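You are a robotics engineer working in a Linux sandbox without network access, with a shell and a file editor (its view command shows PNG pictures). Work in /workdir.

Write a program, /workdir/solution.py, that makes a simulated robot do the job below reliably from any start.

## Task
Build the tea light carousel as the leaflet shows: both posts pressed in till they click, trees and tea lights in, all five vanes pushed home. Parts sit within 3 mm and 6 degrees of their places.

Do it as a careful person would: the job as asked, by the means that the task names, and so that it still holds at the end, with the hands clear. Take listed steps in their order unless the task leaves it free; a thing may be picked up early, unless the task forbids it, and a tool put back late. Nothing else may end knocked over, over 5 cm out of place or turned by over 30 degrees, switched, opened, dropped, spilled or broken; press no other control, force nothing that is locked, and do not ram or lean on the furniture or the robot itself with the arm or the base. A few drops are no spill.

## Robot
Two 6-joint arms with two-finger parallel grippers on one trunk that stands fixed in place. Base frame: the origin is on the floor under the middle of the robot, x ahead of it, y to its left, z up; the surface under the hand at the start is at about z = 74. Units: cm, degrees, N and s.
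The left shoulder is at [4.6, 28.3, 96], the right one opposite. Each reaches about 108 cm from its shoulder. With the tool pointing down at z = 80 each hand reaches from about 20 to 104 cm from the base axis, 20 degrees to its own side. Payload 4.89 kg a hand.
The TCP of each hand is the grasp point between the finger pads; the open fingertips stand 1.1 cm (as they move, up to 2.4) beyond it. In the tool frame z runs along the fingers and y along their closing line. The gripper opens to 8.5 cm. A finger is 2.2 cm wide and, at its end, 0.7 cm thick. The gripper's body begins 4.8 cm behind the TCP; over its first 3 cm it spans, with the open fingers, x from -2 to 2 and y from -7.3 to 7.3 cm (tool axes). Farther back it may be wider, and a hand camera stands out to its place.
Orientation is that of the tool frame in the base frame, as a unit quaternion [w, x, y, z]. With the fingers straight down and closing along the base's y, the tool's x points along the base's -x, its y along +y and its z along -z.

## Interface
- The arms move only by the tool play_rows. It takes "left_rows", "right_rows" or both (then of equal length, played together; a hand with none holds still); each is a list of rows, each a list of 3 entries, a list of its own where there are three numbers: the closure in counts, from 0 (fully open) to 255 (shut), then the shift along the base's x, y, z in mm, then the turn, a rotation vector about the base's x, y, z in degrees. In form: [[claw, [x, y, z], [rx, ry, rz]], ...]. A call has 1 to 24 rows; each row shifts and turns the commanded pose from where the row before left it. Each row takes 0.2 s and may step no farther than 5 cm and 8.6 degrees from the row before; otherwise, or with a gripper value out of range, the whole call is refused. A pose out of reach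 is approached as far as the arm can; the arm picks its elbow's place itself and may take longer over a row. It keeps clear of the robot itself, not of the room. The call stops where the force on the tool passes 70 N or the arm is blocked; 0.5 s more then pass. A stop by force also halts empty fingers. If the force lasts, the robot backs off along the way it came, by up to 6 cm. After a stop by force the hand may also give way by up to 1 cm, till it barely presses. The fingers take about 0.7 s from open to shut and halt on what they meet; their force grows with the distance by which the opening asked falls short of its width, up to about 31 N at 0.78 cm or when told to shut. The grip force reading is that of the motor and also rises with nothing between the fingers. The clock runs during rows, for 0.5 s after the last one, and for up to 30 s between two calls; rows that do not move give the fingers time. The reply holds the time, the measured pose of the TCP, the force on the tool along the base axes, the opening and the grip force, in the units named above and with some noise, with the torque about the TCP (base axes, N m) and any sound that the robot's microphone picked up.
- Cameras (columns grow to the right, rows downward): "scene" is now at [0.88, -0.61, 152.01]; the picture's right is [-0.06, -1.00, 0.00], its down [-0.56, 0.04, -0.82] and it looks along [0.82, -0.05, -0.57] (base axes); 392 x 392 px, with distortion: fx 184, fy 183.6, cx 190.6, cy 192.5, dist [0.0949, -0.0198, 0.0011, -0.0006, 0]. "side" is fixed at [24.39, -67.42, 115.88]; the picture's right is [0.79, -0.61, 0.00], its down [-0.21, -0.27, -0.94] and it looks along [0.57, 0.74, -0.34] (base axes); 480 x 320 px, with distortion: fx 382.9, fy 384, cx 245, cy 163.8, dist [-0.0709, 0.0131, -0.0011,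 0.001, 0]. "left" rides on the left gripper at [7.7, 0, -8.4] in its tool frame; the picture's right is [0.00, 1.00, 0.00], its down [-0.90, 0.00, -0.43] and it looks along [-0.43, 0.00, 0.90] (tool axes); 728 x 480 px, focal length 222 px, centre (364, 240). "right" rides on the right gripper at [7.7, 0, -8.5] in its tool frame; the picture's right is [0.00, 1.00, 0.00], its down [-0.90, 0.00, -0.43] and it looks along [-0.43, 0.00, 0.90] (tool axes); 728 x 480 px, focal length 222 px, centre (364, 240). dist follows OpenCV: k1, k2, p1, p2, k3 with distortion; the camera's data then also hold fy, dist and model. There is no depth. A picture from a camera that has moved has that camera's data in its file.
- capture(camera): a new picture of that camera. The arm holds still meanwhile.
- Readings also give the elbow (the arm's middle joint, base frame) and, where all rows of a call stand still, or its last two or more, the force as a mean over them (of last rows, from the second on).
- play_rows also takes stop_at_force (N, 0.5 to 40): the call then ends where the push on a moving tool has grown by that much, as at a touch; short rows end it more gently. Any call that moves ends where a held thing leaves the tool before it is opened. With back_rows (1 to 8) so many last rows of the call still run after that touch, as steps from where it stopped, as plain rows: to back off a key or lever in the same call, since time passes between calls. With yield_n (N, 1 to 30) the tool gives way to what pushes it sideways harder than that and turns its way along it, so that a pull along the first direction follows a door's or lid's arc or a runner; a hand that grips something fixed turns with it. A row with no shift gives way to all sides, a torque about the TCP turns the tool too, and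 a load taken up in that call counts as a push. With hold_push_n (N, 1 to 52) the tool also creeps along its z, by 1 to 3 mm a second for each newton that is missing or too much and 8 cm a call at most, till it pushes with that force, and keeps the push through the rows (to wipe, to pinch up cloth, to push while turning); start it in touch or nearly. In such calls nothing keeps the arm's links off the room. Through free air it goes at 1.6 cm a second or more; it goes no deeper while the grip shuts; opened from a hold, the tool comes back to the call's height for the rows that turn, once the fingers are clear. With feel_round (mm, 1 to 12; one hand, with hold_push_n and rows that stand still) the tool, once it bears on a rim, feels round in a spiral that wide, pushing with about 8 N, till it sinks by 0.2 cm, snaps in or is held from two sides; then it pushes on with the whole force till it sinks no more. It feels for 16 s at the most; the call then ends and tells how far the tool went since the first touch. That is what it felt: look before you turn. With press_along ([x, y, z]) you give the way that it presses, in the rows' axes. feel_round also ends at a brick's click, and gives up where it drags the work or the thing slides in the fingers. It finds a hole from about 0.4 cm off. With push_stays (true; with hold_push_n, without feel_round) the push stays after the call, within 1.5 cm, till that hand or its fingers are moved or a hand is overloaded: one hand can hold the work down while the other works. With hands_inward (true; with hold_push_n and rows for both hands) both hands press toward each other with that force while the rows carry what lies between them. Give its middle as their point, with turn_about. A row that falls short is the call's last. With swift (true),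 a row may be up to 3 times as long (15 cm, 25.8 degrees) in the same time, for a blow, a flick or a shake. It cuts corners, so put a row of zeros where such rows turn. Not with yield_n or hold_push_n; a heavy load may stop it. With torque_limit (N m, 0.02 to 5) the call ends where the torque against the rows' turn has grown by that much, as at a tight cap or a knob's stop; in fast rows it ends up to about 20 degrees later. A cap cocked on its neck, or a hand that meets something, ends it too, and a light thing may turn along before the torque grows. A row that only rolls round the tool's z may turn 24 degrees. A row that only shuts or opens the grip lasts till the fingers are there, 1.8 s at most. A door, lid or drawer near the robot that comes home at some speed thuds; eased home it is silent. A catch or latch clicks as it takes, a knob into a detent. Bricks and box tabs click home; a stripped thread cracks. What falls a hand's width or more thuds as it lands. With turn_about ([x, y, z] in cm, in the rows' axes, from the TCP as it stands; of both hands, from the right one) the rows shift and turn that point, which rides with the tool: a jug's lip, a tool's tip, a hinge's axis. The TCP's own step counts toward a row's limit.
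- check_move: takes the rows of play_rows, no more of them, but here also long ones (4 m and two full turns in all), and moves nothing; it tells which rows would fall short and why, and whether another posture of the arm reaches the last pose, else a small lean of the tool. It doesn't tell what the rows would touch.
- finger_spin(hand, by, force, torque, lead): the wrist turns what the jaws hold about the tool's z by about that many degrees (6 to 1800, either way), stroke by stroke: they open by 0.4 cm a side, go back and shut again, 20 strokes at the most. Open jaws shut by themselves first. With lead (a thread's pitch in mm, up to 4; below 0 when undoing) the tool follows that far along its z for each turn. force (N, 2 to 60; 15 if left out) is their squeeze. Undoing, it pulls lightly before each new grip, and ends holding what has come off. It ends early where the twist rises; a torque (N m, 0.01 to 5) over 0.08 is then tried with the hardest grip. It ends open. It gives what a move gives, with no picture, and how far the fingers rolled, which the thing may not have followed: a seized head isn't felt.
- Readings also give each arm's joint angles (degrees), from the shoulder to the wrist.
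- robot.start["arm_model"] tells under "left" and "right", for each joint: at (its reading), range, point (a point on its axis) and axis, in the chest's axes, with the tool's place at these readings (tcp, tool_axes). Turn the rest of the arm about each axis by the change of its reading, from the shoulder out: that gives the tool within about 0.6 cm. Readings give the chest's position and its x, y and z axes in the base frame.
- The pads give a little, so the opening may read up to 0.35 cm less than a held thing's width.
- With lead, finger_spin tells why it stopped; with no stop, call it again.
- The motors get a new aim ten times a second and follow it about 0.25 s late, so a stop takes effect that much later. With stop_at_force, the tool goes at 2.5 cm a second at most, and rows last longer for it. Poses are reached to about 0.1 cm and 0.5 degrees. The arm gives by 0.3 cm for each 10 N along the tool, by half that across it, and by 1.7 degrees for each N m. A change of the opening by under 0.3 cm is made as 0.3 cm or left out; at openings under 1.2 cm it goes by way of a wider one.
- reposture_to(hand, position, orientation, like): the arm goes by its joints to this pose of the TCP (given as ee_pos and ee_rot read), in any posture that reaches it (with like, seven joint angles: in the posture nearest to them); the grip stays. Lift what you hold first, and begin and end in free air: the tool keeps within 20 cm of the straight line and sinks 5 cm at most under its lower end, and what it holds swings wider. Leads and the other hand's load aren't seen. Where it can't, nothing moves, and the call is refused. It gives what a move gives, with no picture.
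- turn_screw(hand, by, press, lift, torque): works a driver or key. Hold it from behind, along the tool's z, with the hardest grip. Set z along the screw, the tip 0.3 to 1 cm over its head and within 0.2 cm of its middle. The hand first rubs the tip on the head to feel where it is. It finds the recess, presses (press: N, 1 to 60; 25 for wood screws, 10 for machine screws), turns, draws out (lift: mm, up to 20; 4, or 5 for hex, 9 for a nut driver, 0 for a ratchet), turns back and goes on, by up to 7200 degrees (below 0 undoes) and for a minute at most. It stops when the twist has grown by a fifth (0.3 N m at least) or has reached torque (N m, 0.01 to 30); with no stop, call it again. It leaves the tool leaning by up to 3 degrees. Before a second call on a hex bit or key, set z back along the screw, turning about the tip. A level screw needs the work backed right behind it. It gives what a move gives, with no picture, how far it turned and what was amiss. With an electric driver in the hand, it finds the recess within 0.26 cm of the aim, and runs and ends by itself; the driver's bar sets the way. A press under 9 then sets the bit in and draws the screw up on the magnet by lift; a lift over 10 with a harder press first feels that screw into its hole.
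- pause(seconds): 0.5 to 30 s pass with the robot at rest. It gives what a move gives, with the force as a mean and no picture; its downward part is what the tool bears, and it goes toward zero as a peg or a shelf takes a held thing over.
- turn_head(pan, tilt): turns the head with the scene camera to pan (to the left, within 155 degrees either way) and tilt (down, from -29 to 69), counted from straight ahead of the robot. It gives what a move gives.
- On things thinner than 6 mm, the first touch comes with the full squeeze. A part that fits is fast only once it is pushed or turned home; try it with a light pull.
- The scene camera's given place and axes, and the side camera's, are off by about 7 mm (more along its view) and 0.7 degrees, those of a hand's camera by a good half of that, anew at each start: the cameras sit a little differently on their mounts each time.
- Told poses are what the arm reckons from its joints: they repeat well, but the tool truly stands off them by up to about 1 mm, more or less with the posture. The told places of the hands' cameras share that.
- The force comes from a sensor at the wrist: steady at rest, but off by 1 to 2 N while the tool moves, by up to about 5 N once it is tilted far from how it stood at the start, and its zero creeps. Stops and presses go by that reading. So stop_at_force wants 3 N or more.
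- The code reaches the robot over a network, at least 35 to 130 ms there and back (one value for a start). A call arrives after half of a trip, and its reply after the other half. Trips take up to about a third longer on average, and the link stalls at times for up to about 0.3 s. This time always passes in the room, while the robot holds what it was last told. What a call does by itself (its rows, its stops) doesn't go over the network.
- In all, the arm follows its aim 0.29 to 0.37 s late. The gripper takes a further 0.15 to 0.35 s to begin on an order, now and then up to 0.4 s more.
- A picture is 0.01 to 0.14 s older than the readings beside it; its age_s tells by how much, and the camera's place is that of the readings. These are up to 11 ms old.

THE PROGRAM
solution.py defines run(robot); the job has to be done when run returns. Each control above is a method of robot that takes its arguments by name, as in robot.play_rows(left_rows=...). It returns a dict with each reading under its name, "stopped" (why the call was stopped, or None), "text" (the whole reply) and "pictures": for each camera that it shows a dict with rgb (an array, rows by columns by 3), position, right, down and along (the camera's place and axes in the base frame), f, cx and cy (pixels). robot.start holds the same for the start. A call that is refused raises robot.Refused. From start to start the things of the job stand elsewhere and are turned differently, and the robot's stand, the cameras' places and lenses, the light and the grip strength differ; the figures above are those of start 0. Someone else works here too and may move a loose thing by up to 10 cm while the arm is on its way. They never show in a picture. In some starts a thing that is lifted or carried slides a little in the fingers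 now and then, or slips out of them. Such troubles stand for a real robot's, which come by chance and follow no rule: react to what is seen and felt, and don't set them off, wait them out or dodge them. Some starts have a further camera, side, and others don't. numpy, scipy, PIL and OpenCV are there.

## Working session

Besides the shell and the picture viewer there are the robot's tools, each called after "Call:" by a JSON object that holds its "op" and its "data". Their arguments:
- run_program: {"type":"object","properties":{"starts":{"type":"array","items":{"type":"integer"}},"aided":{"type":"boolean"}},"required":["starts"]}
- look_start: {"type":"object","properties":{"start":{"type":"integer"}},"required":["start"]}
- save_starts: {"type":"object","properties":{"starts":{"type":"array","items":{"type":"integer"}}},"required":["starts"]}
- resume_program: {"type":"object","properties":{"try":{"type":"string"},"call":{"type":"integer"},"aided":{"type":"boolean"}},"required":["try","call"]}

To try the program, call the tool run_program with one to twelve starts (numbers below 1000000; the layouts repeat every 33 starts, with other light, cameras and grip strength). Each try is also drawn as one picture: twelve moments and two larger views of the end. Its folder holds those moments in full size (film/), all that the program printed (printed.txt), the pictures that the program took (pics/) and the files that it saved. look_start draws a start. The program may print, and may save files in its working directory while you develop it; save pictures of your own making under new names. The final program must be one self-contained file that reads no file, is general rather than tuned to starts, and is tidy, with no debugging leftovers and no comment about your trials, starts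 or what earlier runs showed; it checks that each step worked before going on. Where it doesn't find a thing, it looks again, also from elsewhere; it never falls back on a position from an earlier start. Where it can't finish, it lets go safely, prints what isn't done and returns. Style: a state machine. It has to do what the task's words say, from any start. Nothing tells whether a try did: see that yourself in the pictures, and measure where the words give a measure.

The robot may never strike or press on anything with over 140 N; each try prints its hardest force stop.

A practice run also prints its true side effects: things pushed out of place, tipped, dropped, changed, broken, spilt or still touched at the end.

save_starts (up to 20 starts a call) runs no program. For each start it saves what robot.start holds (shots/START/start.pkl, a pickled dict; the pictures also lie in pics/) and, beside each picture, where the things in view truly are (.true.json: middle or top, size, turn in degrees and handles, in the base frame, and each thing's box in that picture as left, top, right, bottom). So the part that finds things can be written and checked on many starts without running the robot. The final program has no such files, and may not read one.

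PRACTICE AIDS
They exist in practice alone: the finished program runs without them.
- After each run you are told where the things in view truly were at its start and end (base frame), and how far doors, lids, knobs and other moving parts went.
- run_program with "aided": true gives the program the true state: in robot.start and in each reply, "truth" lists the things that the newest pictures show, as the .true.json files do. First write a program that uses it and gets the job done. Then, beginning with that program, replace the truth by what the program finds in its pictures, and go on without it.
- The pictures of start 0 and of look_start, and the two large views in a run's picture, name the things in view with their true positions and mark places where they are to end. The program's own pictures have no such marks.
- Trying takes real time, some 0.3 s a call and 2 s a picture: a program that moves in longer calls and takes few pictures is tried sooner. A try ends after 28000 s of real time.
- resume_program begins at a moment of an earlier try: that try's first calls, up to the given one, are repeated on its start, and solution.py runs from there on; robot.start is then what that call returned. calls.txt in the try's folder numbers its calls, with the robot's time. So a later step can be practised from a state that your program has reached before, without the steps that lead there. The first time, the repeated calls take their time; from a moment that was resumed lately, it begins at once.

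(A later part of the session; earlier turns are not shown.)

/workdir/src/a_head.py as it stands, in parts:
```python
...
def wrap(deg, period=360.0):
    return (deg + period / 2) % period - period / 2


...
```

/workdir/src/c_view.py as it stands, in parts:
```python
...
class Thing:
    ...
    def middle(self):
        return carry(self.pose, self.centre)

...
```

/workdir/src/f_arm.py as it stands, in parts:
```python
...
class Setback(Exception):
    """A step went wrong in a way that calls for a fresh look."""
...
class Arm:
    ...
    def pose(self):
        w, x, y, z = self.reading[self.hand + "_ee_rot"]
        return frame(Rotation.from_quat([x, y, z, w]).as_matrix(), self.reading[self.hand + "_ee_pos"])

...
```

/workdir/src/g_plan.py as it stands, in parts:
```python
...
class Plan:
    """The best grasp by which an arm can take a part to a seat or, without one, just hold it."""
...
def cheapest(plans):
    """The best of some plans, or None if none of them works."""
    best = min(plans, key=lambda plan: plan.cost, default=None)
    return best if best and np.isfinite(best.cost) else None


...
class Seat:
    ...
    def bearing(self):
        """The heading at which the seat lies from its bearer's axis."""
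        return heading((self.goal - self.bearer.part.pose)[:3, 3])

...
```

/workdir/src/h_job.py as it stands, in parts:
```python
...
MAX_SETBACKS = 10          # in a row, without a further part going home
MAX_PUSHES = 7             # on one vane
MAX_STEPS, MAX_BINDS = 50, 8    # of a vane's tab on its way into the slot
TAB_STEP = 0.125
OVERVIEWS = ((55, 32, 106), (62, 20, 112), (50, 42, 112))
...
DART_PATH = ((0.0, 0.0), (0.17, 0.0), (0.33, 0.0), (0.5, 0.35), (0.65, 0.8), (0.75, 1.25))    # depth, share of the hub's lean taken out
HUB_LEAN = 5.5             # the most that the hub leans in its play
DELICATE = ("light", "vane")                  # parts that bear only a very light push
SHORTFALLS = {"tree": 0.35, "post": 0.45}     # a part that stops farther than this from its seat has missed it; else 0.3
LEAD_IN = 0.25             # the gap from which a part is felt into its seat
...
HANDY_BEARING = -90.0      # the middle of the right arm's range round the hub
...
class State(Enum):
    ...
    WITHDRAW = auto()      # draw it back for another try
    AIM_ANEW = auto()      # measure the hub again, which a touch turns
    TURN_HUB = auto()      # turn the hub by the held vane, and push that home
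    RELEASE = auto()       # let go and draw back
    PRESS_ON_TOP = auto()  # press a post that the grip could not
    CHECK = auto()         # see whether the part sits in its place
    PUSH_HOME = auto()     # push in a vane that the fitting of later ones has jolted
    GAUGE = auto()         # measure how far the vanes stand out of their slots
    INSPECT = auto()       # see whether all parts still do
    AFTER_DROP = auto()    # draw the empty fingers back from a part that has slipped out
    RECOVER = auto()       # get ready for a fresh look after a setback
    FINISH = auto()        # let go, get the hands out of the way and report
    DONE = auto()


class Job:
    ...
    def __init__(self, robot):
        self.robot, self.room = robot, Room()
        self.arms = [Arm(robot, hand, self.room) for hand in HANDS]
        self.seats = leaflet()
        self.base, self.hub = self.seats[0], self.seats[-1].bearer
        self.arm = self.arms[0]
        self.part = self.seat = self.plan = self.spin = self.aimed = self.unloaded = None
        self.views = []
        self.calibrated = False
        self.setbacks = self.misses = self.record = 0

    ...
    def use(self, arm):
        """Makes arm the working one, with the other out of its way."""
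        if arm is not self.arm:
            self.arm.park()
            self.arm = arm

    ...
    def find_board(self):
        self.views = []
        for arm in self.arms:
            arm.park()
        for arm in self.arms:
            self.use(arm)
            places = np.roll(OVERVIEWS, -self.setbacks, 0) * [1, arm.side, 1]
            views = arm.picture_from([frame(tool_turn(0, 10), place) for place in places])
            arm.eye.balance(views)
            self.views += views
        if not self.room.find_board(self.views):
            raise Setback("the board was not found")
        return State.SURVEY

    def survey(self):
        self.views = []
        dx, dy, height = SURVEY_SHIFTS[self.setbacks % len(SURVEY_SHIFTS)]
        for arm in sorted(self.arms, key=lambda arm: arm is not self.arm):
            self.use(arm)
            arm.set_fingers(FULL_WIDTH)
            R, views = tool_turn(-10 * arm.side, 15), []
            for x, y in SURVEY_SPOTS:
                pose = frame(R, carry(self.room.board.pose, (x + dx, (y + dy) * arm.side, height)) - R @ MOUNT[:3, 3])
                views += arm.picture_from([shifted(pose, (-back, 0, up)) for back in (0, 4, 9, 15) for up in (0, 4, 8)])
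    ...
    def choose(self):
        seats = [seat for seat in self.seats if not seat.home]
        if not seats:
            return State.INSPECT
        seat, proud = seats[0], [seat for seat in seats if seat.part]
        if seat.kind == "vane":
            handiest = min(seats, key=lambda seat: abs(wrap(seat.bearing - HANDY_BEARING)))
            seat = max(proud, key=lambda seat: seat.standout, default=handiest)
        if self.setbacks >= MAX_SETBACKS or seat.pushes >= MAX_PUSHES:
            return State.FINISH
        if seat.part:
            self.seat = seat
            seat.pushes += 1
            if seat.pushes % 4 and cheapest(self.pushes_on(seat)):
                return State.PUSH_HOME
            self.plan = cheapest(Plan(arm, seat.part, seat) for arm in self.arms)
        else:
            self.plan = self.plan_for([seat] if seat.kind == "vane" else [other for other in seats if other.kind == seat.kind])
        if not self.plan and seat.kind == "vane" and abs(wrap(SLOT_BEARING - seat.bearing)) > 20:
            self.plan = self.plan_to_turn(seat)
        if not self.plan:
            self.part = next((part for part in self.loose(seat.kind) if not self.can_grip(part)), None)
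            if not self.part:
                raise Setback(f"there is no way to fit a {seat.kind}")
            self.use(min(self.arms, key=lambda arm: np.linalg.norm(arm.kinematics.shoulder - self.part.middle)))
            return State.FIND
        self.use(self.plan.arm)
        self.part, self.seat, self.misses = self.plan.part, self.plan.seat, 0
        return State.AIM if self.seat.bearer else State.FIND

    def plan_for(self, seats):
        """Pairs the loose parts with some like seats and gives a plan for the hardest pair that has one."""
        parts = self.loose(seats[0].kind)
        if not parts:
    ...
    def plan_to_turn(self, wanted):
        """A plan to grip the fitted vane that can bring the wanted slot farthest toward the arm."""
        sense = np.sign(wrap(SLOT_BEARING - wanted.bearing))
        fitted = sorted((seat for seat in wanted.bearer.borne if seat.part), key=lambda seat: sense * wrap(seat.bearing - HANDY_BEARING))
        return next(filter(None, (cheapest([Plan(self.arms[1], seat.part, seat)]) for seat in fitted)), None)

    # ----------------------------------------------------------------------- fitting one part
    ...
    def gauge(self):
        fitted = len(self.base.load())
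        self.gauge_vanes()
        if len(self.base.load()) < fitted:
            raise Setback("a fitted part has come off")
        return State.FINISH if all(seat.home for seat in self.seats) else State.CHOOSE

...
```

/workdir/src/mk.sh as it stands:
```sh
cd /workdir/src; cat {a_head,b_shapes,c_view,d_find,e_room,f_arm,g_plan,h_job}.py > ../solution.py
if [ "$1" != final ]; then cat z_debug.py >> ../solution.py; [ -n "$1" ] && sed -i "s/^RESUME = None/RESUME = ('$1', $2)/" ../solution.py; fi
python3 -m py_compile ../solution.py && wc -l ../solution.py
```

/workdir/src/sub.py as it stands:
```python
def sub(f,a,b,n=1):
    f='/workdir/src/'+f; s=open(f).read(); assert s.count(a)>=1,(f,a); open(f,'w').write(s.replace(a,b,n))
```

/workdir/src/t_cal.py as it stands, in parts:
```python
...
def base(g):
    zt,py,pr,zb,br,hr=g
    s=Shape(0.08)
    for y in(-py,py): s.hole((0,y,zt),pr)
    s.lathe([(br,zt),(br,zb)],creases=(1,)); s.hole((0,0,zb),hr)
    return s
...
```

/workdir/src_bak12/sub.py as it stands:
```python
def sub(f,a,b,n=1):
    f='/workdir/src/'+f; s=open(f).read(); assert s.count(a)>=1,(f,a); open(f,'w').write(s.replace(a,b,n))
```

```bash
cd /workdir/src; cat t_off.py; cat t_off2.py; ls ../runs | tail -22; python3 t_off.py $(ls ../runs | grep -E '^(059|060)') 2>&1 | cut -c1-230 | head -70
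```

```text
import sys,pickle,numpy as np
np.set_printoptions(suppress=True,precision=1,linewidth=220)
for f in sys.argv[1:]:
    D=pickle.load(open('/workdir/runs/%s/dbg.pkl'%f,'rb')); print(f); last=None; out=[]
    for F in D['fits']:
        T=F['truth']; g=lambda k:[t for t in T if t['name'].endswith(k)]
        if not g('hub') or g('hub')[0]['centre'][2]<93 or g('hub')[0]['centre'][2]>93.6 or len(g('post'))<2: continue
        c=np.mean([t['centre'][:2] for t in g('post')],0); o=lambda k:(np.array(g(k)[0]['centre'][:2])-c) if g(k) else np.full(2,np.nan)
        nv=sum(t['centre'][2]>92 and np.linalg.norm(np.array(t['centre'][:2])-c)<6.5 for t in g('vane'))
        s='v%d hub%s t%s sp%s br%s tt%s t%s'%(nv,o('hub'),g('hub')[0]['tilt'],o('spindle'),o('bridge'),o('turntable'),g('turntable')[0]['tilt'] if g('turntable') else '')
        if nv>=4 and (s,F['state'])!=last: print('  ',F['views'][-1][0],F['state'],s)
        last=(s,F['state'])
import sys,pickle,glob,numpy as np
np.set_printoptions(suppress=True,precision=2,linewidth=220)
E=[]
for f in sorted(glob.glob('/workdir/runs/0[56][069]_start*/dbg.pkl')):
    D=pickle.load(open(f,'rb')); G={}
    for F in D['fits']:
        if F['state'] in('GAUGE','INSPECT'): G.setdefault(F['views'][-1][0],[]).append(F)
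    for n,Fs in G.items():
        h=[F for F in Fs if F['members'][0][0]=='hub']; b=[F for F in Fs if F['members'][0][0]=='base']
        T=Fs[0]['truth']; g=lambda k:[t for t in T if t['name'].endswith(k)]
        if not h or not b or not g('hub') or len(g('post'))<2 or sum(t['centre'][2]>92 for t in g('vane'))<5: continue
        true=np.array(g('hub')[0]['centre'][:2])-np.mean([t['centre'][:2] for t in g('post')],0)
        est=(h[-1]['pose']@[0,0,1,1])[:2]-b[-1]['pose'][:2,3]; E.append(est-true)
        print(f.split('/')[-2],n,Fs[0]['state'],'true',true,'%.2f'%np.linalg.norm(true),'est',est,'%.2f'%np.linalg.norm(est),'sb %.2f'%b[-1]['support'])
print(np.mean(E,0),np.std(E,0))
056_start39
056_start57
057_start30
058_start30
059_start100
059_start110
059_start121
059_start122
059_start31
059_start36
060_start132
060_start137
060_start141
060_start142
060_start151
060_start64
061_start2000
061_start2007
061_start2020
061_start2025
061_start2030
061_start32
059_start100
   595 AIM_ANEW v4 hub[0.  0.1] t5 sp[0. 0.] br[0.1 0. ] tt[0. 0.] t0
   631 CHECK v4 hub[0.  0.2] t5 sp[0.  0.1] br[0.1 0.1] tt[0. 0.] t0
   635 GAUGE v4 hub[0.  0.2] t5 sp[0.  0.1] br[0.1 0.1] tt[0. 0.] t0
   639 AIM v4 hub[0.  0.2] t5 sp[0.  0.1] br[0.1 0.1] tt[0. 0.] t0
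   643 FIND v4 hub[0.  0.2] t5 sp[0.  0.1] br[0.1 0.1] tt[0. 0.] t0
   645 PICK v4 hub[0.  0.2] t5 sp[0.  0.1] br[0.1 0.1] tt[0. 0.] t0
   653 ALIGN v4 hub[0.  0.2] t5 sp[0.  0.1] br[0.1 0.1] tt[0. 0.] t0
   676 CHECK v5 hub[0. 0.] t0 sp[0.1 0. ] br[0. 0.] tt[0.1 0. ] t0
   681 INSPECT v5 hub[0. 0.] t0 sp[0.1 0. ] br[0. 0.] tt[0.1 0. ] t0
   711 GAUGE v5 hub[-0.2  0.1] t1 sp[-0.1  0.1] br[0. 0.] tt[0.1 0. ] t0
   738 GAUGE v5 hub[-0.2 -0.3] t2 sp[-0.1 -0.1] br[ 0.  -0.1] tt[0.1 0. ] t0
   760 GAUGE v5 hub[ 0.2 -0.3] t1 sp[ 0.1 -0.1] br[ 0.  -0.1] tt[0. 0.] t0
   781 GAUGE v5 hub[0.3 0.1] t2 sp[0.1 0. ] br[0.1 0. ] tt[0. 0.] t0
   803 GAUGE v5 hub[0.3 0.2] t2 sp[0.1 0.1] br[0.1 0.1] tt[0. 0.] t0
059_start110
   662 CHECK v4 hub[0.  0.3] t4 sp[0.  0.1] br[0.1 0.1] tt[0. 0.] t0
   666 GAUGE v4 hub[0.  0.3] t4 sp[0.  0.1] br[0.1 0.1] tt[0. 0.] t0
   670 AIM v4 hub[0.  0.3] t4 sp[0.  0.1] br[0.1 0.1] tt[0. 0.] t0
   674 FIND v4 hub[0.  0.3] t4 sp[0.  0.1] br[0.1 0.1] tt[0. 0.] t0
   676 PICK v4 hub[0.  0.3] t4 sp[0.  0.1] br[0.1 0.1] tt[0. 0.] t0
   680 PICK v4 hub[-0.1  0.3] t4 sp[0.  0.1] br[0.1 0.1] tt[0. 0.] t0
   683 ALIGN v4 hub[-0.1  0.3] t4 sp[0.  0.1] br[0.1 0.1] tt[0. 0.] t0
   707 CHECK v5 hub[ 0.  -0.2] t0 sp[ 0.  -0.1] br[ 0.  -0.1] tt[ 0.  -0.1] t0
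   712 INSPECT v5 hub[ 0.  -0.2] t0 sp[ 0.  -0.1] br[ 0.  -0.1] tt[ 0.  -0.1] t0
059_start121
   571 CHECK v4 hub[-0.1  0.2] t5 sp[0.  0.1] br[0.1 0. ] tt[0. 0.] t0
   575 AIM v4 hub[-0.1  0.2] t5 sp[0.  0.1] br[0.1 0. ] tt[0. 0.] t0
   580 FIND v4 hub[-0.1  0.2] t5 sp[0.  0.1] br[0.1 0. ] tt[0. 0.] t0
   583 PICK v4 hub[-0.1  0.2] t5 sp[0.  0.1] br[0.1 0. ] tt[0. 0.] t0
   591 ALIGN v4 hub[-0.1  0.2] t5 sp[0.  0.1] br[0.1 0. ] tt[0. 0.] t0
   615 CHECK v5 hub[ 0.  -0.2] t0 sp[ 0.  -0.1] br[0. 0.] tt[0. 0.] t0
   619 INSPECT v5 hub[ 0.  -0.2] t0 sp[ 0.  -0.1] br[0. 0.] tt[0. 0.] t0
   650 GAUGE v5 hub[-0.2 -0.3] t1 sp[-0.1 -0.1] br[-0.1 -0.1] tt[0. 0.] t0
   670 GAUGE v5 hub[ 0.  -0.3] t1 sp[ 0.  -0.1] br[ 0.  -0.1] tt[0. 0.] t0
   693 GAUGE v5 hub[ 0.2 -0.3] t1 sp[ 0.1 -0.1] br[ 0.1 -0.1] tt[0. 0.] t0
059_start122
   573 CHECK v4 hub[-0.3  0.2] t6 sp[-0.1  0.1] br[-0.1  0. ] tt[0. 0.] t0
   577 AIM v4 hub[-0.3  0.2] t6 sp[-0.1  0.1] br[-0.1  0. ] tt[0. 0.] t0
   581 FIND v4 hub[-0.3  0.2] t6 sp[-0.1  0.1] br[-0.1  0. ] tt[0. 0.] t0
   583 PICK v4 hub[-0.3  0.2] t6 sp[-0.1  0.1] br[-0.1  0. ] tt[0. 0.] t0
   590 ALIGN v4 hub[-0.3  0.2] t6 sp[-0.1  0.1] br[-0.1  0. ] tt[0. 0.] t0
   612 CHECK v5 hub[ 0.  -0.1] t0 sp[0. 0.] br[-0.1  0. ] tt[0. 0.] t0
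   617 INSPECT v5 hub[ 0.  -0.1] t0 sp[0. 0.] br[-0.1  0. ] tt[0. 0.] t0
   649 GAUGE v5 hub[-0.3 -0.3] t2 sp[-0.1 -0.1] br[-0.1 -0.1] tt[0. 0.] t0
   676 GAUGE v5 hub[0.2 0.1] t1 sp[0.1 0. ] br[0. 0.] tt[-0.1  0. ] t0
059_start31
059_start36
   635 CHECK v4 hub[-0.1  0.3] t5 sp[-0.1  0.1] br[0.  0.1] tt[0. 0.] t0
   639 AIM v4 hub[-0.1  0.3] t5 sp[-0.1  0.1] br[0.  0.1] tt[0. 0.] t0
   644 FIND v4 hub[-0.1  0.3] t5 sp[-0.1  0.1] br[0.  0.1] tt[0. 0.] t0
   646 PICK v4 hub[-0.1  0.3] t5 sp[-0.1  0.1] br[0.  0.1] tt[0. 0.] t0
   653 ALIGN v4 hub[-0.1  0.3] t5 sp[-0.1  0.1] br[0.  0.1] tt[0. 0.] t0
   677 CHECK v5 hub[ 0.  -0.1] t0 sp[0. 0.] br[-0.1  0. ] tt[0. 0.] t0
   681 INSPECT v5 hub[ 0.  -0.1] t0 sp[0. 0.] br[-0.1  0. ] tt[0. 0.] t0
   714 GAUGE v5 hub[-0.2 -0.3] t1 sp[ 0.  -0.1] br[-0.1 -0.1] tt[0. 0.] t0
060_start132
   550 CHECK v4 hub[0.1 0.3] t5 sp[0.1 0.1] br[0.1 0.1] tt[0. 0.] t0
   554 AIM v4 hub[0.1 0.3] t5 sp[0.1 0.1] br[0.1 0.1] tt[0. 0.] t0
   558 FIND v4 hub[0.1 0.3] t5 sp[0.1 0.1] br[0.1 0.1] tt[0. 0.] t0
   560 PICK v4 hub[0.1 0.3] t5 sp[0.1 0.1] br[0.1 0.1] tt[0. 0.] t0
   564 PICK v4 hub[0.1 0.2] t5 sp[0.1 0.1] br[0.1 0.1] tt[0. 0.] t0
   567 ALIGN v4 hub[0.1 0.2] t5 sp[0.1 0.1] br[0.1 0.1] tt[0. 0.] t0
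   591 CHECK v5 hub[-0.1 -0.1] t0 sp[0. 0.] br[0.  0.1] tt[0. 0.] t0
   595 INSPECT v5 hub[-0.1 -0.1] t0 sp[0. 0.] br[0.  0.1] tt[0. 0.] t0
060_start137
   592 CHECK v4 hub[-0.1  0.3] t5 sp[-0.1  0.1] br[0.  0.1] tt[0. 0.] t0
   597 AIM v4 hub[-0.1  0.3] t5 sp[-0.1  0.1] br[0.  0.1] tt[0. 0.] t0
   601 FIND v4 hub[-0.1  0.3] t5 sp[-0.1  0.1] br[0.  0.1] tt[0. 0.] t0
   603 PICK v4 hub[-0.1  0.3] t5 sp[-0.1  0.1] br[0.  0.1] tt[0. 0.] t0
```

```bash
cd /workdir/src; cat t_end.py; cat t_end_more.py 2>/dev/null; cat lg.sh; cat t_rad.py; grep -n "def probe" -A22 f_arm.py; grep -n "HUB_BORE\|SPINDLE_LENGTH\|SLOT_DEPTH\|VANE_LENGTH\|LIGHT_PUSH" a_head.py b_shapes.py f_arm.py | head
```

```text
import numpy as np,sys
# start: posts, turntable, trees, lights, bridge, spindle, hub, vanes
E={
32:([(83.9,-2.2),(83.9,12.2)],(83.9,5.0),[(83.4,2.1),(84.4,7.8)],[(77.0,5.0),(90.8,5.1)],(83.8,5.1),(83.8,5.1),(83.6,5.3),[(88.7,3.5),(83.5,-0.1),(78.4,3.7),(87.0,9.5),(80.6,9.7)]),
2000:([(84.2,-7.0),(84.0,7.4)],(84.1,0.2),[(84.0,-2.7),(84.2,3.0)],[(90.9,0.2),(77.1,0.1)],(84.1,0.1),(84.2,0.1),(84.2,-0.1),[(79.1,-2.0),(84.5,-5.6),(87.3,4.4),(80.9,4.1),(89.4,-1.6)]),
2007:([(83.9,-2.2),(83.9,12.2)],(83.9,5.0),[(83.6,7.9),(84.0,2.1)],[(77.0,5.0),(90.8,5.0)],(83.9,5.0),(84.0,5.1),(84.1,5.2),[(89.4,4.1),(84.7,-0.2),(79.3,2.9),(86.8,9.9),(80.5,9.2)]),
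2020:([(83.9,2.8),(83.9,17.2)],(83.9,10.0),[(84.0,7.1),(83.9,12.9)],[(77.0,10.0),(90.7,10.0)],(83.8,10.1),(83.9,10.0),(83.9,10.0),[(89.0,8.4),(83.9,4.6),(78.7,8.4),(80.7,14.4),(87.1,14.4)]),
2025:([(83.5,-6.9),(84.0,7.5)],(83.8,0.3),[(83.7,-2.6),(83.8,3.2)],[(90.6,0.1),(76.9,0.5)],(83.7,0.3),(83.6,0.2),(83.5,0.0),[(83.3,-5.3),(88.6,-1.8),(78.3,-1.4),(86.9,4.3),(80.5,4.6)]),
2030:([(83.9,-7.2),(83.9,7.2)],(83.9,0.0),[(84.3,2.9),(83.5,-2.8)],[(77.0,0.1),(90.8,0.0)],(83.8,0.0),(83.8,-0.1),(83.7,-0.3),[(83.5,-5.6),(88.7,-2.0),(78.4,-1.8),(86.9,4.0),(80.6,4.3)]),
}
exec(open('t_end_more.py').read())
n=lambda a,b: np.linalg.norm(np.subtract(a,b),axis=-1).round(2)
for s,(p,t,tr,l,b,sp,h,v) in E.items():
    c=np.mean(p,0); print(s,'table',n(t,c),'trees',n(tr,t),'lights',n(l,c),'bridge',n(b,c),'spindle',n(sp,c),'hub-spindle',n(h,sp),'hub-axis',n(h,c),'vanes',n(v,h))
# lg.sh RUN START FROM TO [pattern to drop]
awk -v a=$3 -v b=$4 '/^#/{n=substr($1,2)+0} n>=a&&n<=b' /workdir/runs/$(printf %03d $1)_start$2/log.txt | grep -v -E "${5:-^$}" | sed -e 's/ true / T/' -e 's/  */ /g' -e 's/\[ /[/g' -e 's/ sim[0-9]* real[0-9]*//' -e 's/stopped in row \([0-9]*\).*/STOP\1/' | awk '/^#/{printf "%s ", $0; next}{print}' | cut -c1-${6:-170}
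import pickle,sys,numpy as np
D=pickle.load(open('/workdir/runs/%03d_start%s/dbg.pkl'%(int(sys.argv[1]),sys.argv[2]),'rb'))
hi=int(sys.argv[3]) if len(sys.argv)>3 else 9999
seen=set();names={}
for f in D['fits']:
    n=max(v[0] for v in f['views'])
    if n in seen or n>hi or f['state'] in('FIND','PICK','IDENTIFY'): continue
    T=f['truth']; hub=[t for t in T if t['name'].endswith('hub')]
    if not hub or hub[0]['centre'][2]<90: continue
    seen.add(n); h=np.array(hub[0]['centre']); row={}
    for t in T:
        if 'vane' in t['name'] and t['centre'][2]>90:
            d=np.array(t['centre'])-h
            row[round(np.degrees(np.arctan2(d[1],d[0]))-hub[0]['yaw']+360+0)%360]=(np.linalg.norm(d),d[2])
    print(n,f['state'][:5],'t%s'%hub[0]['tilt'],' '.join('%d:%.2f/%.1f'%(k,*row[k]) for k in sorted(row)))
96:    def probe(self, goal, step, rest, limit=LIGHT_PUSH):
97-        """Moves toward goal till a light resistance is met; the force is weighed against rest after each step."""
98-        way = unit((goal - self.aim)[:3, 3])
99-        for pose in line(self.aim, goal, step):
100-            if (rest - self.force) @ way < limit:
101-                self.play([pose], still=2)
102-
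103-    def relax(self):
104-        """Stops pushing on what the tool bears on."""
105-        self.play(line(self.aim, self.pose, 0.5))
106-
107-    def set_fingers(self, width):
108-        self.claw = int(np.clip(round((FULL_WIDTH - width) * 30), 0, 255))
109-
110-    def grip(self, width):
111-        self.set_fingers(width)
112-        self.play([], still=2)
113-
114-    def picture(self):
115-        return View(self.robot.capture(camera=self.hand)["pictures"][self.hand], self.eye, self.width)
116-
117-    def judge(self, poses, width, skip=(), load=None):
118-        """For tool poses: the postures, the margin of reach, and the gap to each obstacle; load is the held part, if it counts."""
b_shapes.py:152:SPINDLE_LENGTH, SPINDLE_FOOT = 15.0, 1.81
b_shapes.py:153:HUB_RADIUS, HUB_HEIGHT, HUB_BORE = 2.6, 2.0, 1.3
b_shapes.py:154:SLOT_HEIGHT, SLOT_SLANT, SLOT_DEPTH = 1.0, 30.0, 1.33
b_shapes.py:155:VANE_LENGTH, TAB = 8.2, 1.45
b_shapes.py:209:    top = SPINDLE_LENGTH
b_shapes.py:213:END_FOR_END = frame(turn([180, 0, 0]), SPINDLE_LENGTH * UP)
b_shapes.py:240:    half = [(0, 0.47), (0.2, 0.6), (TAB, 0.6), (TAB, 0.93), (TAB + 0.25, 1.18), (4.47, 1.8), (7.95, 1.79), (VANE_LENGTH, 1.59)]
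f_arm.py:9:LIGHT_PUSH = 1.2           # the loose base stands firm against this force at the hub
f_arm.py:96:    def probe(self, goal, step, rest, limit=LIGHT_PUSH):
```

```bash
cd /workdir/src; cat > /tmp/ed.py <<'EOF'
from sub import sub
f='h_job.py'
sub(f,'''MAX_PUSHES = 7             # on one vane
''','''MAX_PUSHES = 7             # on one vane
MAX_CENTRINGS = 3
''')
sub(f,'''HUB_LEAN = 5.5             # the most that the hub leans in its play
''','''HUB_LEAN = 5.5             # the most that the hub leans in its play
HUB_OFFSET = 0.19          # how far off the base's axis it may be left
''')
sub(f,'''    INSPECT = auto()       # see whether all parts still do
''','''    INSPECT = auto()       # see whether all parts still sit in their places
    CENTRE_HUB = auto()    # take a vane to draw the hub back, if the pushes have left it aside in its play
''')
sub(f,'''self.setbacks = self.misses = self.record = 0''','''self.setbacks = self.misses = self.record = self.centrings = 0''')
sub(f,'''            return State.FIND
        self.use(self.plan.arm)
        self.part, self.seat, self.misses = self.plan.part, self.plan.seat, 0
        return State.AIM if self.seat.bearer else State.FIND
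''','''            return State.FIND
        return self.take_up_plan()

    def take_up_plan(self):
        self.use(self.plan.arm)
        self.part, self.seat, self.misses = self.plan.part, self.plan.seat, 0
        return State.AIM if self.seat.bearer else State.FIND
''')
sub(f,'''        fitted = sorted((seat for seat in wanted.bearer.borne if seat.part), key=lambda seat: sense * wrap(seat.bearing - HANDY_BEARING))
        return next(filter(None, (cheapest([Plan(self.arms[1], seat.part, seat)]) for seat in fitted)), None)
''','''        return self.plan_to_grip_a_vane(lambda off: sense * off)

    def plan_to_grip_a_vane(self, rank):
        """A plan to grip one of the fitted vanes, which are ranked by their angle from the handiest bearing."""
        fitted = sorted((seat for seat in self.hub.borne if seat.part), key=lambda seat: rank(wrap(seat.bearing - HANDY_BEARING)))
        return next(filter(None, (cheapest([Plan(self.arms[1], seat.part, seat)]) for seat in fitted)), None)
''')
sub(f,'''            raise Setback("a fitted part has come off")
        return State.FINISH if all''','''            raise Setback("a fitted part has come off")
        return State.CENTRE_HUB if all''')
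sub(f,'''            return State.SURVEY
        return State.FINISH if all(seat.home for seat in self.seats) else State.CHOOSE
''','''            return State.SURVEY
        return State.CENTRE_HUB if all(seat.home for seat in self.seats) else State.CHOOSE

    def centre_hub(self):
        offset = np.linalg.norm(self.hub.part.middle[:2] - self.base.part.pose[:2, 3])
        if offset < HUB_OFFSET or self.centrings == MAX_CENTRINGS:
            return State.FINISH
        self.centrings += 1
        self.plan = self.plan_to_grip_a_vane(abs)
        return self.take_up_plan() if self.plan else State.FINISH
''')
EOF
PYTHONPATH=. python3 /tmp/ed.py && grep -n "def middle" -A3 b_shapes.py; grep -n "centre" b_shapes.py | head; grep -n "CHOOSE" ../runs/060_start64/log.txt | tail -5; grep -n "CHOOSE" ../runs/059_start100/log.txt | tail -7; grep -c . ../runs/060_start64/calls.txt; for s in 132 137 141 142 151 64; do echo $s $(grep -c PUSH_HOME ../runs/060_start$s/log.txt) $(tail -1 ../runs/060_start$s/log.txt); done; for s in 100 110 121 122 36; do echo $s $(grep -c PUSH_HOME ../runs/059_start$s/log.txt) $(tail -1 ../runs/059_start$s/log.txt); done
```

```text
29:    def ring(self, centre, radius, normal_a, normal_b, kind):
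34:        self.add(np.asarray(centre) + radius * out, np.cross(UP, out), a, b, -out if kind == HOLE else a + b, kind)
37:    def hole(self, centre, radius, facing=1):
38:        return self.ring(centre, radius, (0, facing), (0, facing), HOLE)
562:#576 CHOOSE sim1154 real2681
614:#625 CHOOSE sim1244 real2926
666:#675 CHOOSE sim1334 real3166
709:#717 CHOOSE sim1419 real3449
732:#726 CHOOSE sim1446 real3515
615:#635 CHOOSE sim1320 real3265
656:#676 CHOOSE sim1404 real3496
679:#685 CHOOSE sim1429 real3546
719:#711 CHOOSE sim1486 real3657
760:#738 CHOOSE sim1547 real3773
796:#760 CHOOSE sim1597 real3892
831:#781 CHOOSE sim1647 real4003
754
132 0 #599 FINISH sim1211 real2852
137 2 #693 FINISH sim1428 real3485
141 2 #769 FINISH sim1540 real3616
142 0 #606 FINISH sim1161 real2835
151 0 #655 FINISH sim1276 real3092
64 1 #753 FINISH sim1507 real3664
100 5 #803 FINISH sim1702 real4124
110 0 #716 FINISH sim1433 real3717
121 3 #693 FINISH sim1355 real3260
122 2 #676 FINISH sim1403 real3443
36 1 #714 FINISH sim1455 real3562
```

```bash
cd /workdir/src; grep -n "middle" b_shapes.py c_view.py d_find.py | head -5; grep -n "class Thing" -A32 *.py | grep -v "^[tx]" | cut -c1-150 | head -45; bash mk.sh; python3 -m pyflakes ../solution.py 2>&1 | head; python3 -c "
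for s in (1001,1005,1010,1014,1018,1027): print(s, s%33)"
```

```text
b_shapes.py:160:    """Origin in the middle of the top face; x runs through the cups and y through the post holes."""
b_shapes.py:172:    """Origin in the middle of the disc's underside; x runs through the trees' holes."""
b_shapes.py:239:    """Origin in the middle of the tab's end; x runs along the blade."""
c_view.py:66:            known |= thing.clearance(self.at_height(np.column_stack([columns, rows]), thing.middle[2])) < 1.0
c_view.py:158:    def middle(self):
c_view.py:148:class Thing:
c_view.py-149-    """A shape at a pose."""
c_view.py-150-
c_view.py-151-    def __init__(self, kind, pose):
c_view.py-152-        self.kind, self.pose, self.shape = kind, pose, SHAPES[kind]
c_view.py-153-        low = (self.shape.blocks[:, :3] - self.shape.blocks[:, 3:6] - self.shape.blocks[:, 6:] * [1, 1, 0]).min(0)
c_view.py-154-        high = (self.shape.blocks[:, :3] + self.shape.blocks[:, 3:6] + self.shape.blocks[:, 6:] * [1, 1, 0]).max(0)
c_view.py-155-        self.centre, self.half = (low + high) / 2, (high - low) / 2
c_view.py-156-
c_view.py-157-    @property
c_view.py-158-    def middle(self):
c_view.py-159-        return carry(self.pose, self.centre)
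c_view.py-160-
c_view.py-161-    @property
c_view.py-162-    def tilt(self):
c_view.py-163-        return angle_between(self.pose[:3, 2], UP)
c_view.py-164-
c_view.py-165-    def clearance(self, points, radii=0.0, cap=4.0):
c_view.py-166-        """Distance of balls from this thing, up to cap."""
c_view.py-167-        local = carry(inverse(self.pose), points)
c_view.py-168-        radii = np.broadcast_to(radii, local.shape[:-1])
c_view.py-169-        near = (np.abs(local - self.centre) - self.half).max(-1) < cap + radii
c_view.py-170-        gaps = np.full(near.shape, cap)
c_view.py-171-        gaps[near] = np.minimum(self.shape.distance(local[near]) - radii[near], cap)
c_view.py-172-        return gaps
c_view.py-173-
c_view.py-174-    def hides(self, eye, points):
c_view.py-175-        """Which points this thing hides from eye."""
c_view.py-176-        sight = unit(eye - points)
c_view.py-177-        radius = np.linalg.norm(self.half)
c_view.py-178-        depth = np.sum((self.middle - points) * sight, 1)
c_view.py-179-        hidden = (np.linalg.norm(self.middle - points - depth[:, None] * sight, axis=1) < radius) & (depth > -radius)
c_view.py-180-        steps = np.maximum(depth[hidden, None] + np.arange(-radius, radius, 0.2), 0.15)
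2586 ../solution.py
python3.13: No module named pyflakes
1001 11
1005 15
1010 20
1014 24
1018 28
1027 4
```

Call:
{"op": "run_program", "data": {"starts": [1001,1005,1010,1014,1018,1027], "aided": true}}

```text
start 1001: the program ran to its end; ended at 1739 s after 881 calls; force stops 0; side effects: none; picture: runs/062_start1001/film.png
truly, at the start (base frame, cm): carousel turntable middle [83.4, 23.7, 76.5], turned 170.0 degrees; wooden tree middle [84.5, 41.5, 77.5], turned -44.0 degrees; beeswax tea light middle [71.2, -12.6, 75.7], turned -57.0 degrees; wooden tree middle [75.8, 30.3, 77.5], turned -48.0 degrees; beeswax tea light middle [83.5, -34.0, 74.8], turned -136.0 degrees; carousel bridge middle [64.3, 10.3, 75.4], turned -79.0 degrees; carousel spindle middle [90.4, 31.0, 82.4], turned -90.0 degrees; carousel hub middle [78.4, -11.5, 75.9], turned -90.0 degrees; carousel vane middle [89.7, -12.5, 75.7], turned 0.0 degrees; carousel vane middle [89.7, -19.5, 75.7], turned 0.0 degrees; carousel vane middle [89.7, -26.5, 75.7], turned 0.0 degrees; carousel vane middle [78.7, -19.5, 75.7], turned 0.0 degrees; carousel vane middle [78.7, -26.5, 75.7], turned 0.0 degrees; carousel post middle [90.4, 38.0, 81.7], turned -90.0 degrees; carousel post middle [90.4, 24.0, 81.7], turned -90.0 degrees
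truly, at the end (base frame, cm): carousel turntable middle [83.9, 5.0, 78.6], turned 89.0 degrees; wooden tree middle [83.9, 7.8, 80.5], turned -65.0 degrees; beeswax tea light middle [90.7, 4.9, 77.7], turned -46.0 degrees; wooden tree middle [83.8, 2.1, 80.5], turned -71.0 degrees; beeswax tea light middle [77.0, 5.0, 77.7], turned -63.0 degrees; carousel bridge middle [83.8, 5.0, 88.4], turned -90.0 degrees; carousel spindle middle [83.9, 5.0, 86.2], turned -122.0 degrees; carousel hub middle [83.9, 5.0, 93.4], turned 69.0 degrees; carousel vane middle [89.3, 4.6, 93.2], turned -5.0 degrees; carousel vane middle [85.2, -0.3, 93.2], turned -77.0 degrees; carousel vane middle [79.3, 2.1, 93.2], turned -149.0 degrees; carousel vane middle [86.0, 10.1, 93.2], turned 67.0 degrees; carousel vane middle [79.7, 8.6, 93.1], turned 139.0 degrees; carousel post middle [83.9, -2.2, 82.4], turned -113.0 degrees; carousel post middle [83.9, 12.2, 82.4], turned -92.0 degrees
miss turntable; miss turntable; miss turntable; miss turntable; miss turntable; miss vane; miss vane; the carousel is built
calls 881 sim 1739 real 3959

start 1005: the program ran to its end; ended at 1939 s after 942 calls; force stops 0; side effects: none; picture: runs/062_start1005/film.png
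truly, at the start (base frame, cm): carousel turntable middle [85.5, 11.2, 76.5], turned 51.0 degrees; wooden tree middle [76.0, 27.6, 77.5], turned -166.0 degrees; beeswax tea light middle [68.9, -23.1, 75.7], turned -46.0 degrees; wooden tree middle [80.3, 22.4, 77.5], turned -86.0 degrees; beeswax tea light middle [77.6, -43.3, 75.3], turned -147.0 degrees; carousel bridge middle [72.9, -5.0, 75.4], turned -90.0 degrees; carousel spindle middle [95.4, 21.0, 82.4], turned -90.0 degrees; carousel hub middle [85.4, -22.2, 75.9], turned -80.0 degrees; carousel vane middle [94.7, -22.5, 75.7], turned 0.0 degrees; carousel vane middle [94.7, -29.5, 75.7], turned 0.0 degrees; carousel vane middle [94.7, -36.5, 75.7], turned 0.0 degrees; carousel vane middle [83.7, -29.5, 75.7], turned 0.0 degrees; carousel vane middle [83.7, -36.5, 75.7], turned 0.0 degrees; carousel post middle [95.4, 28.0, 81.7], turned -90.0 degrees; carousel post middle [95.4, 14.0, 81.7], turned -90.0 degrees
truly, at the end (base frame, cm): carousel turntable middle [88.9, -5.0, 78.6], turned 96.0 degrees; wooden tree middle [89.2, -7.9, 80.5], turned 169.0 degrees; beeswax tea light middle [95.8, -5.0, 77.7], turned -35.0 degrees; wooden tree middle [88.6, -2.1, 80.5], turned -100.0 degrees; beeswax tea light middle [81.9, -5.0, 77.7], turned -111.0 degrees; carousel bridge middle [88.8, -4.9, 88.4], turned -90.0 degrees; carousel spindle middle [88.9, -4.9, 86.2], turned -52.0 degrees; carousel hub middle [88.9, -4.7, 93.4], turned -18.0 degrees; carousel vane middle [83.7, -6.3, 93.2], turned -163.0 degrees; carousel vane middle [85.8, -0.3, 93.1], turned 125.0 degrees; carousel vane middle [92.1, -0.4, 93.1], turned 52.0 degrees; carousel vane middle [88.8, -10.1, 93.3], turned -91.0 degrees;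 carousel vane middle [94.0, -6.4, 93.3], turned -20.0 degrees; carousel post middle [88.9, -12.2, 82.4], turned -114.0 degrees; carousel post middle [88.9, 2.2, 82.4], turned -102.0 degrees
miss light; miss spindle; the carousel is built
calls 942 sim 1939 real 4349

start 1010: the program ran to its end; ended at 1518 s after 773 calls; force stops 0; side effects: none; picture: runs/062_start1010/film.png
truly, at the start (base frame, cm): carousel turntable middle [74.4, 19.0, 76.8], turned -90.0 degrees; wooden tree middle [95.6, 35.1, 77.5], turned 140.0 degrees; beeswax tea light middle [65.8, 12.4, 75.7], turned -160.0 degrees; wooden tree middle [82.5, 19.7, 75.8], turned 166.0 degrees; beeswax tea light middle [67.4, -33.8, 75.7], turned -111.0 degrees; carousel bridge middle [68.0, -7.4, 75.4], turned 108.0 degrees; carousel spindle middle [90.4, 26.0, 82.4], turned -90.0 degrees; carousel hub middle [80.4, -16.6, 75.9], turned -172.0 degrees; carousel vane middle [89.7, -17.5, 75.7], turned 0.0 degrees; carousel vane middle [89.7, -24.5, 75.7], turned 0.0 degrees; carousel vane middle [89.7, -31.5, 75.7], turned 0.0 degrees; carousel vane middle [78.7, -24.5, 75.7], turned 0.0 degrees; carousel vane middle [78.7, -31.5, 75.7], turned 0.0 degrees; carousel post middle [90.4, 33.0, 81.7], turned -90.0 degrees; carousel post middle [90.4, 19.0, 81.7], turned -90.0 degrees
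truly, at the end (base frame, cm): carousel turntable middle [83.9, 0.1, 78.6], turned -89.0 degrees; wooden tree middle [83.9, -2.8, 80.5], turned 137.0 degrees; beeswax tea light middle [90.8, 0.1, 77.7], turned -172.0 degrees; wooden tree middle [83.8, 2.9, 80.5], turned -83.0 degrees; beeswax tea light middle [77.0, 0.1, 77.7], turned -85.0 degrees; carousel bridge middle [83.8, 0.1, 88.4], turned 90.0 degrees; carousel spindle middle [83.9, 0.0, 86.2], turned -88.0 degrees; carousel hub middle [83.8, -0.1, 93.4], turned 53.0 degrees; carousel vane middle [89.0, -1.8, 93.3], turned -18.0 degrees; carousel vane middle [87.2, 4.2, 93.2], turned 51.0 degrees; carousel vane middle [83.6, -5.4, 93.2], turned -93.0 degrees; carousel vane middle [80.9, 4.4, 93.2], turned 123.0 degrees; carousel vane middle [78.6, -1.5, 93.2], turned -165.0 degrees; carousel post middle [83.9, -7.1, 82.4], turned -114.0 degrees; carousel post middle [83.9, 7.3, 82.4], turned -102.0 degrees
miss turntable; miss vane; miss vane; miss vane; miss vane; the carousel is built
calls 773 sim 1518 real 3342

start 1014: the program ran to its end; ended at 1786 s after 931 calls; force stops 0; side effects: none; picture: runs/062_start1014/film.png
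truly, at the start (base frame, cm): carousel turntable middle [79.4, 14.0, 76.8], turned -90.0 degrees; wooden tree middle [83.5, 28.8, 77.5], turned -74.0 degrees; beeswax tea light middle [69.5, -37.3, 75.7], turned 33.0 degrees; wooden tree middle [91.8, 22.7, 76.3], turned -123.0 degrees; beeswax tea light middle [83.4, -43.1, 75.4], turned -2.0 degrees; carousel bridge middle [69.3, -7.6, 75.4], turned -95.0 degrees; carousel spindle middle [95.4, 21.0, 82.4], turned -90.0 degrees; carousel hub middle [83.5, -18.9, 75.9], turned -179.0 degrees; carousel vane middle [94.7, -22.5, 75.7], turned 0.0 degrees; carousel vane middle [94.7, -29.5, 75.7], turned 0.0 degrees; carousel vane middle [94.7, -36.5, 75.7], turned 0.0 degrees; carousel vane middle [83.7, -29.5, 75.7], turned 0.0 degrees; carousel vane middle [83.7, -36.5, 75.7], turned 0.0 degrees; carousel post middle [95.4, 28.0, 81.7], turned -90.0 degrees; carousel post middle [95.4, 14.0, 81.7], turned -90.0 degrees
truly, at the end (base frame, cm): carousel turntable middle [88.9, -5.0, 78.6], turned -81.0 degrees; wooden tree middle [89.3, -7.8, 80.5], turned -107.0 degrees; beeswax tea light middle [95.8, -4.9, 77.7], turned 60.0 degrees; wooden tree middle [88.4, -2.1, 80.5], turned -78.0 degrees; beeswax tea light middle [81.9, -4.9, 77.7], turned 29.0 degrees; carousel bridge middle [88.8, -4.9, 88.4], turned -90.0 degrees; carousel spindle middle [88.9, -5.0, 86.2], turned -84.0 degrees; carousel hub middle [88.9, -5.0, 93.4], turned 54.0 degrees; carousel vane middle [92.3, -0.7, 93.2], turned 51.0 degrees; carousel vane middle [94.0, -6.7, 93.2], turned -18.0 degrees; carousel vane middle [88.7, -10.4, 93.2], turned -92.0 degrees; carousel vane middle [85.8, -0.5, 93.2], turned 124.0 degrees; carousel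 vane middle [83.7, -6.5, 93.2], turned -164.0 degrees; carousel post middle [88.9, -12.2, 82.4], turned -113.0 degrees; carousel post middle [88.9, 2.2, 82.4], turned -102.0 degrees
miss turntable; miss tree; miss tree; miss tree; miss tree; miss tree; miss tree; miss light; miss light; miss light; miss light; miss light; miss light; miss light; miss light; miss light; miss light; miss light; miss light; miss light; miss light; miss light; miss light; miss light; miss post; miss post; miss post; miss spindle; miss hub; miss hub; miss vane; miss vane; the carousel is built
calls 931 sim 1786 real 4150

start 1018: the program ran to its end; ended at 2213 s after 1083 calls; force stops 0; side effects: none; picture: runs/062_start1018/film.png
truly, at the start (base frame, cm): carousel turntable middle [74.4, 19.0, 76.8], turned -90.0 degrees; wooden tree middle [80.7, 38.2, 76.6], turned 72.0 degrees; beeswax tea light middle [71.7, -17.6, 75.7], turned 175.0 degrees; wooden tree middle [76.2, 27.3, 77.5], turned -28.0 degrees; beeswax tea light middle [75.7, -39.2, 74.8], turned 64.0 degrees; carousel bridge middle [66.8, 3.6, 75.4], turned 90.0 degrees; carousel spindle middle [90.4, 26.0, 82.4], turned -90.0 degrees; carousel hub middle [78.4, -16.5, 75.9], turned -90.0 degrees; carousel vane middle [89.7, -17.5, 75.7], turned 0.0 degrees; carousel vane middle [89.7, -24.5, 75.7], turned 0.0 degrees; carousel vane middle [89.7, -31.5, 75.7], turned 0.0 degrees; carousel vane middle [78.7, -24.5, 75.7], turned 0.0 degrees; carousel vane middle [78.7, -31.5, 75.7], turned 0.0 degrees; carousel post middle [90.4, 33.0, 81.7], turned -90.0 degrees; carousel post middle [90.4, 19.0, 81.7], turned -90.0 degrees; carousel base middle [83.9, 0.0, 76.4], turned -90.0 degrees
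truly, at the end (base frame, cm): carousel turntable middle [83.9, 0.0, 78.6], turned -88.0 degrees; wooden tree middle [83.8, 2.8, 80.5], turned 48.0 degrees; beeswax tea light middle [90.8, 0.0, 77.7], turned -173.0 degrees; wooden tree middle [84.0, -2.9, 80.5], turned -43.0 degrees; beeswax tea light middle [77.0, -0.1, 77.7], turned 137.0 degrees; carousel bridge middle [84.0, -0.1, 88.4], turned 90.0 degrees; carousel spindle middle [83.9, 0.0, 86.2], turned -61.0 degrees; carousel hub middle [83.9, 0.0, 93.4], turned -129.0 degrees; carousel vane middle [78.9, 1.9, 92.9], turned 159.0 degrees; carousel vane middle [87.0, 5.2, 77.0], turned -2.0 degrees; carousel vane middle [74.2, -6.1, 75.0], turned -58.0 degrees; carousel vane middle [89.3, 1.3, 93.5], turned 13.0 degrees; carousel vane middle [80.4, -4.2, 92.9], turned -130.0 degrees; carousel post middle [84.0, -7.2, 82.4], turned -114.0 degrees; carousel post middle [84.0, 7.2, 82.4], turned -103.0 degrees; carousel project board middle [80.4, 0.0, 75.1], turned -90.0 degrees
FIND: the vane is not where it was
FIND: the vane is not where it was
GAUGE: a fitted part has come off
too long
calls 1083 sim 2213 real 4744

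start 1027: the program ran to its end; ended at 1719 s after 863 calls; force stops 0; side effects: none; picture: runs/062_start1027/film.png
truly, at the start (base frame, cm): carousel turntable middle [74.4, 14.0, 76.8], turned -90.0 degrees; wooden tree middle [73.2, 27.8, 77.5], turned 141.0 degrees; beeswax tea light middle [64.3, -26.6, 75.7], turned -17.0 degrees; wooden tree middle [82.2, 15.4, 77.5], turned 119.0 degrees; beeswax tea light middle [92.9, -44.4, 74.8], turned 150.0 degrees; carousel bridge middle [65.4, -10.9, 75.4], turned 76.0 degrees; carousel spindle middle [90.4, 21.0, 82.4], turned -90.0 degrees; carousel hub middle [79.9, -22.5, 75.9], turned -70.0 degrees; carousel vane middle [89.7, -22.5, 75.7], turned 0.0 degrees; carousel vane middle [89.7, -29.5, 75.7], turned 0.0 degrees; carousel vane middle [89.7, -36.5, 75.7], turned 0.0 degrees; carousel vane middle [78.7, -29.5, 75.7], turned 0.0 degrees; carousel vane middle [78.7, -36.5, 75.7], turned 0.0 degrees; carousel post middle [90.4, 28.0, 81.7], turned -90.0 degrees; carousel post middle [90.4, 14.0, 81.7], turned -90.0 degrees; carousel base middle [83.9, -5.0, 76.4], turned -90.0 degrees
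truly, at the end (base frame, cm): carousel turntable middle [83.8, -5.0, 78.6], turned -86.0 degrees; wooden tree middle [84.0, -7.9, 80.5], turned 117.0 degrees; beeswax tea light middle [90.8, -4.9, 77.7], turned -5.0 degrees; wooden tree middle [83.6, -2.1, 80.5], turned 104.0 degrees; beeswax tea light middle [77.0, -4.9, 77.7], turned -139.0 degrees; carousel bridge middle [83.8, -4.9, 88.4], turned 90.0 degrees; carousel spindle middle [83.8, -5.0, 86.2], turned -94.0 degrees; carousel hub middle [83.8, -5.0, 93.4], turned 126.0 degrees; carousel vane middle [88.9, -6.6, 93.3], turned -18.0 degrees; carousel vane middle [78.6, -6.6, 93.2], turned -163.0 degrees; carousel vane middle [87.1, -0.6, 93.2], turned 52.0 degrees; carousel vane middle [83.7, -10.4, 93.2], turned -91.0 degrees; carousel vane middle [80.7, -0.5, 93.2], turned 124.0 degrees; carousel post middle [83.8, -12.2, 82.4], turned 8.0 degrees; carousel post middle [83.8, 2.2, 82.4], turned -102.0 degrees
TRANSPORT: the post slipped out of the fingers
miss vane; miss vane; miss vane; miss vane; the carousel is built
calls 863 sim 1718 real 3864
```

```bash
cd /workdir/src; for s in 1001 1005 1010 1014 1018 1027; do echo "== $s"; awk '/^#/{printf "%s%s ", $1, $2}' ../runs/062_start$s/log.txt | sed 's/.*DART/DART/' | sed -e 's/#//g' | cut -c1-1500; echo; done
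```

```text
== 1001
DART 646EASE_IN 656TURN_HUB 662RELEASE 665CHECK 669CHOOSE 669INSPECT 677CHOOSE 677PUSH_HOME 695GAUGE 699CHOOSE 699PUSH_HOME 717GAUGE 721CHOOSE 721PUSH_HOME 741GAUGE 745CHOOSE 745PUSH_HOME 764GAUGE 768CHOOSE 768PUSH_HOME 794GAUGE 798CHOOSE 798PUSH_HOME 817GAUGE 821CHOOSE 821PUSH_HOME 840GAUGE 844CHOOSE 844PUSH_HOME 876GAUGE 880CENTRE_HUB 880FINISH 

== 1005
DART 588EASE_IN 598TURN_HUB 604RELEASE 607CHECK 611CHOOSE 611INSPECT 620CHOOSE 620PUSH_HOME 645GAUGE 649CENTRE_HUB 652AIM 656PICK 660TURN_HUB 666RELEASE 669CHECK 673CHOOSE 673INSPECT 681CHOOSE 681PUSH_HOME 702GAUGE 706CHOOSE 706PUSH_HOME 724GAUGE 728CHOOSE 728PUSH_HOME 760GAUGE 764CENTRE_HUB 767AIM 771PICK 775TURN_HUB 783RELEASE 786CHECK 790CHOOSE 790INSPECT 798CHOOSE 798PUSH_HOME 826GAUGE 830CHOOSE 830PUSH_HOME 856GAUGE 860CHOOSE 860PUSH_HOME 879GAUGE 883CENTRE_HUB 883AIM 889PICK 893TURN_HUB 900RELEASE 903CHECK 907CHOOSE 907INSPECT 916CHOOSE 916PUSH_HOME 937GAUGE 941CENTRE_HUB 941FINISH 

== 1010
DART 652EASE_IN 660TURN_HUB 666RELEASE 669CHECK 673CHOOSE 673INSPECT 681CHOOSE 681PUSH_HOME 706GAUGE 710CHOOSE 710PUSH_HOME 733GAUGE 737CENTRE_HUB 739AIM 743PICK 747TURN_HUB 755RELEASE 759CHECK 763CHOOSE 763INSPECT 772CENTRE_HUB 772FINISH 

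== 1014
DART 789EASE_IN 797TURN_HUB 801RELEASE 804CHECK 808CHOOSE 808INSPECT 818CHOOSE 818PUSH_HOME 844GAUGE 848CHOOSE 848PUSH_HOME 869GAUGE 873CHOOSE 873PUSH_HOME 891GAUGE 895CENTRE_HUB 898AIM 903PICK 907TURN_HUB 914RELEASE 917CHECK 921CHOOSE 921INSPECT 930CENTRE_HUB 930FINISH 

== 1018
DART 573EASE_IN 582TURN_HUB 587RELEASE 591CHECK 595CHOOSE 595INSPECT 603CHOOSE 603PUSH_HOME 625GAUGE 629CHOOSE 629PUSH_HOME 655GAUGE 659CHOOSE 659PUSH_HOME 686GAUGE 690CENTRE_HUB 692AIM 696PICK 700TURN_HUB 707RELEASE 710CHECK 714CHOOSE 714INSPECT 722CHOOSE 722PUSH_HOME 744GAUGE 748CHOOSE 748PUSH_HOME 771GAUGE 775CHOOSE 775PUSH_HOME 796GAUGE 800CENTRE_HUB 800AIM 805PICK 809TURN_HUB 815RELEASE 818CHECK 822CHOOSE 822INSPECT 846SURVEY 872IDENTIFY 872CHOOSE 872PUSH_HOME 892GAUGE 896CHOOSE 896PUSH_HOME 914GAUGE 918CHOOSE 918AIM 922PICK 928TURN_HUB 934RELEASE 937CHECK 941CHOOSE 941PUSH_HOME 960GAUGE 964CHOOSE 964PUSH_HOME 988GAUGE 992CHOOSE 994FIND 999SHOVE 1008CHOOSE 1008FIND 1012RECOVER 1012SURVEY 1038IDENTIFY 1038CHOOSE 1039FIND 1047RECOVER 1047SURVEY 1072IDENTIFY 1072CHOOSE 1073FIND 1078SHOVE 1083CHOOSE 1083AIM 1083GAUGE 

== 1027
DART 672EASE_IN 676TURN_HUB 680RELEASE 683CHECK 687CHOOSE 687INSPECT 695CHOOSE 695PUSH_HOME 717GAUGE 721CHOOSE 721PUSH_HOME 746GAUGE 751CHOOSE 751PUSH_HOME 775GAUGE 779CHOOSE 779PUSH_HOME 801GAUGE 805CHOOSE 805PUSH_HOME 827GAUGE 831CENTRE_HUB 831AIM 835PICK 839TURN_HUB 847RELEASE 850CHECK 854CHOOSE 854INSPECT 862CENTRE_HUB 862FINISH 
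```

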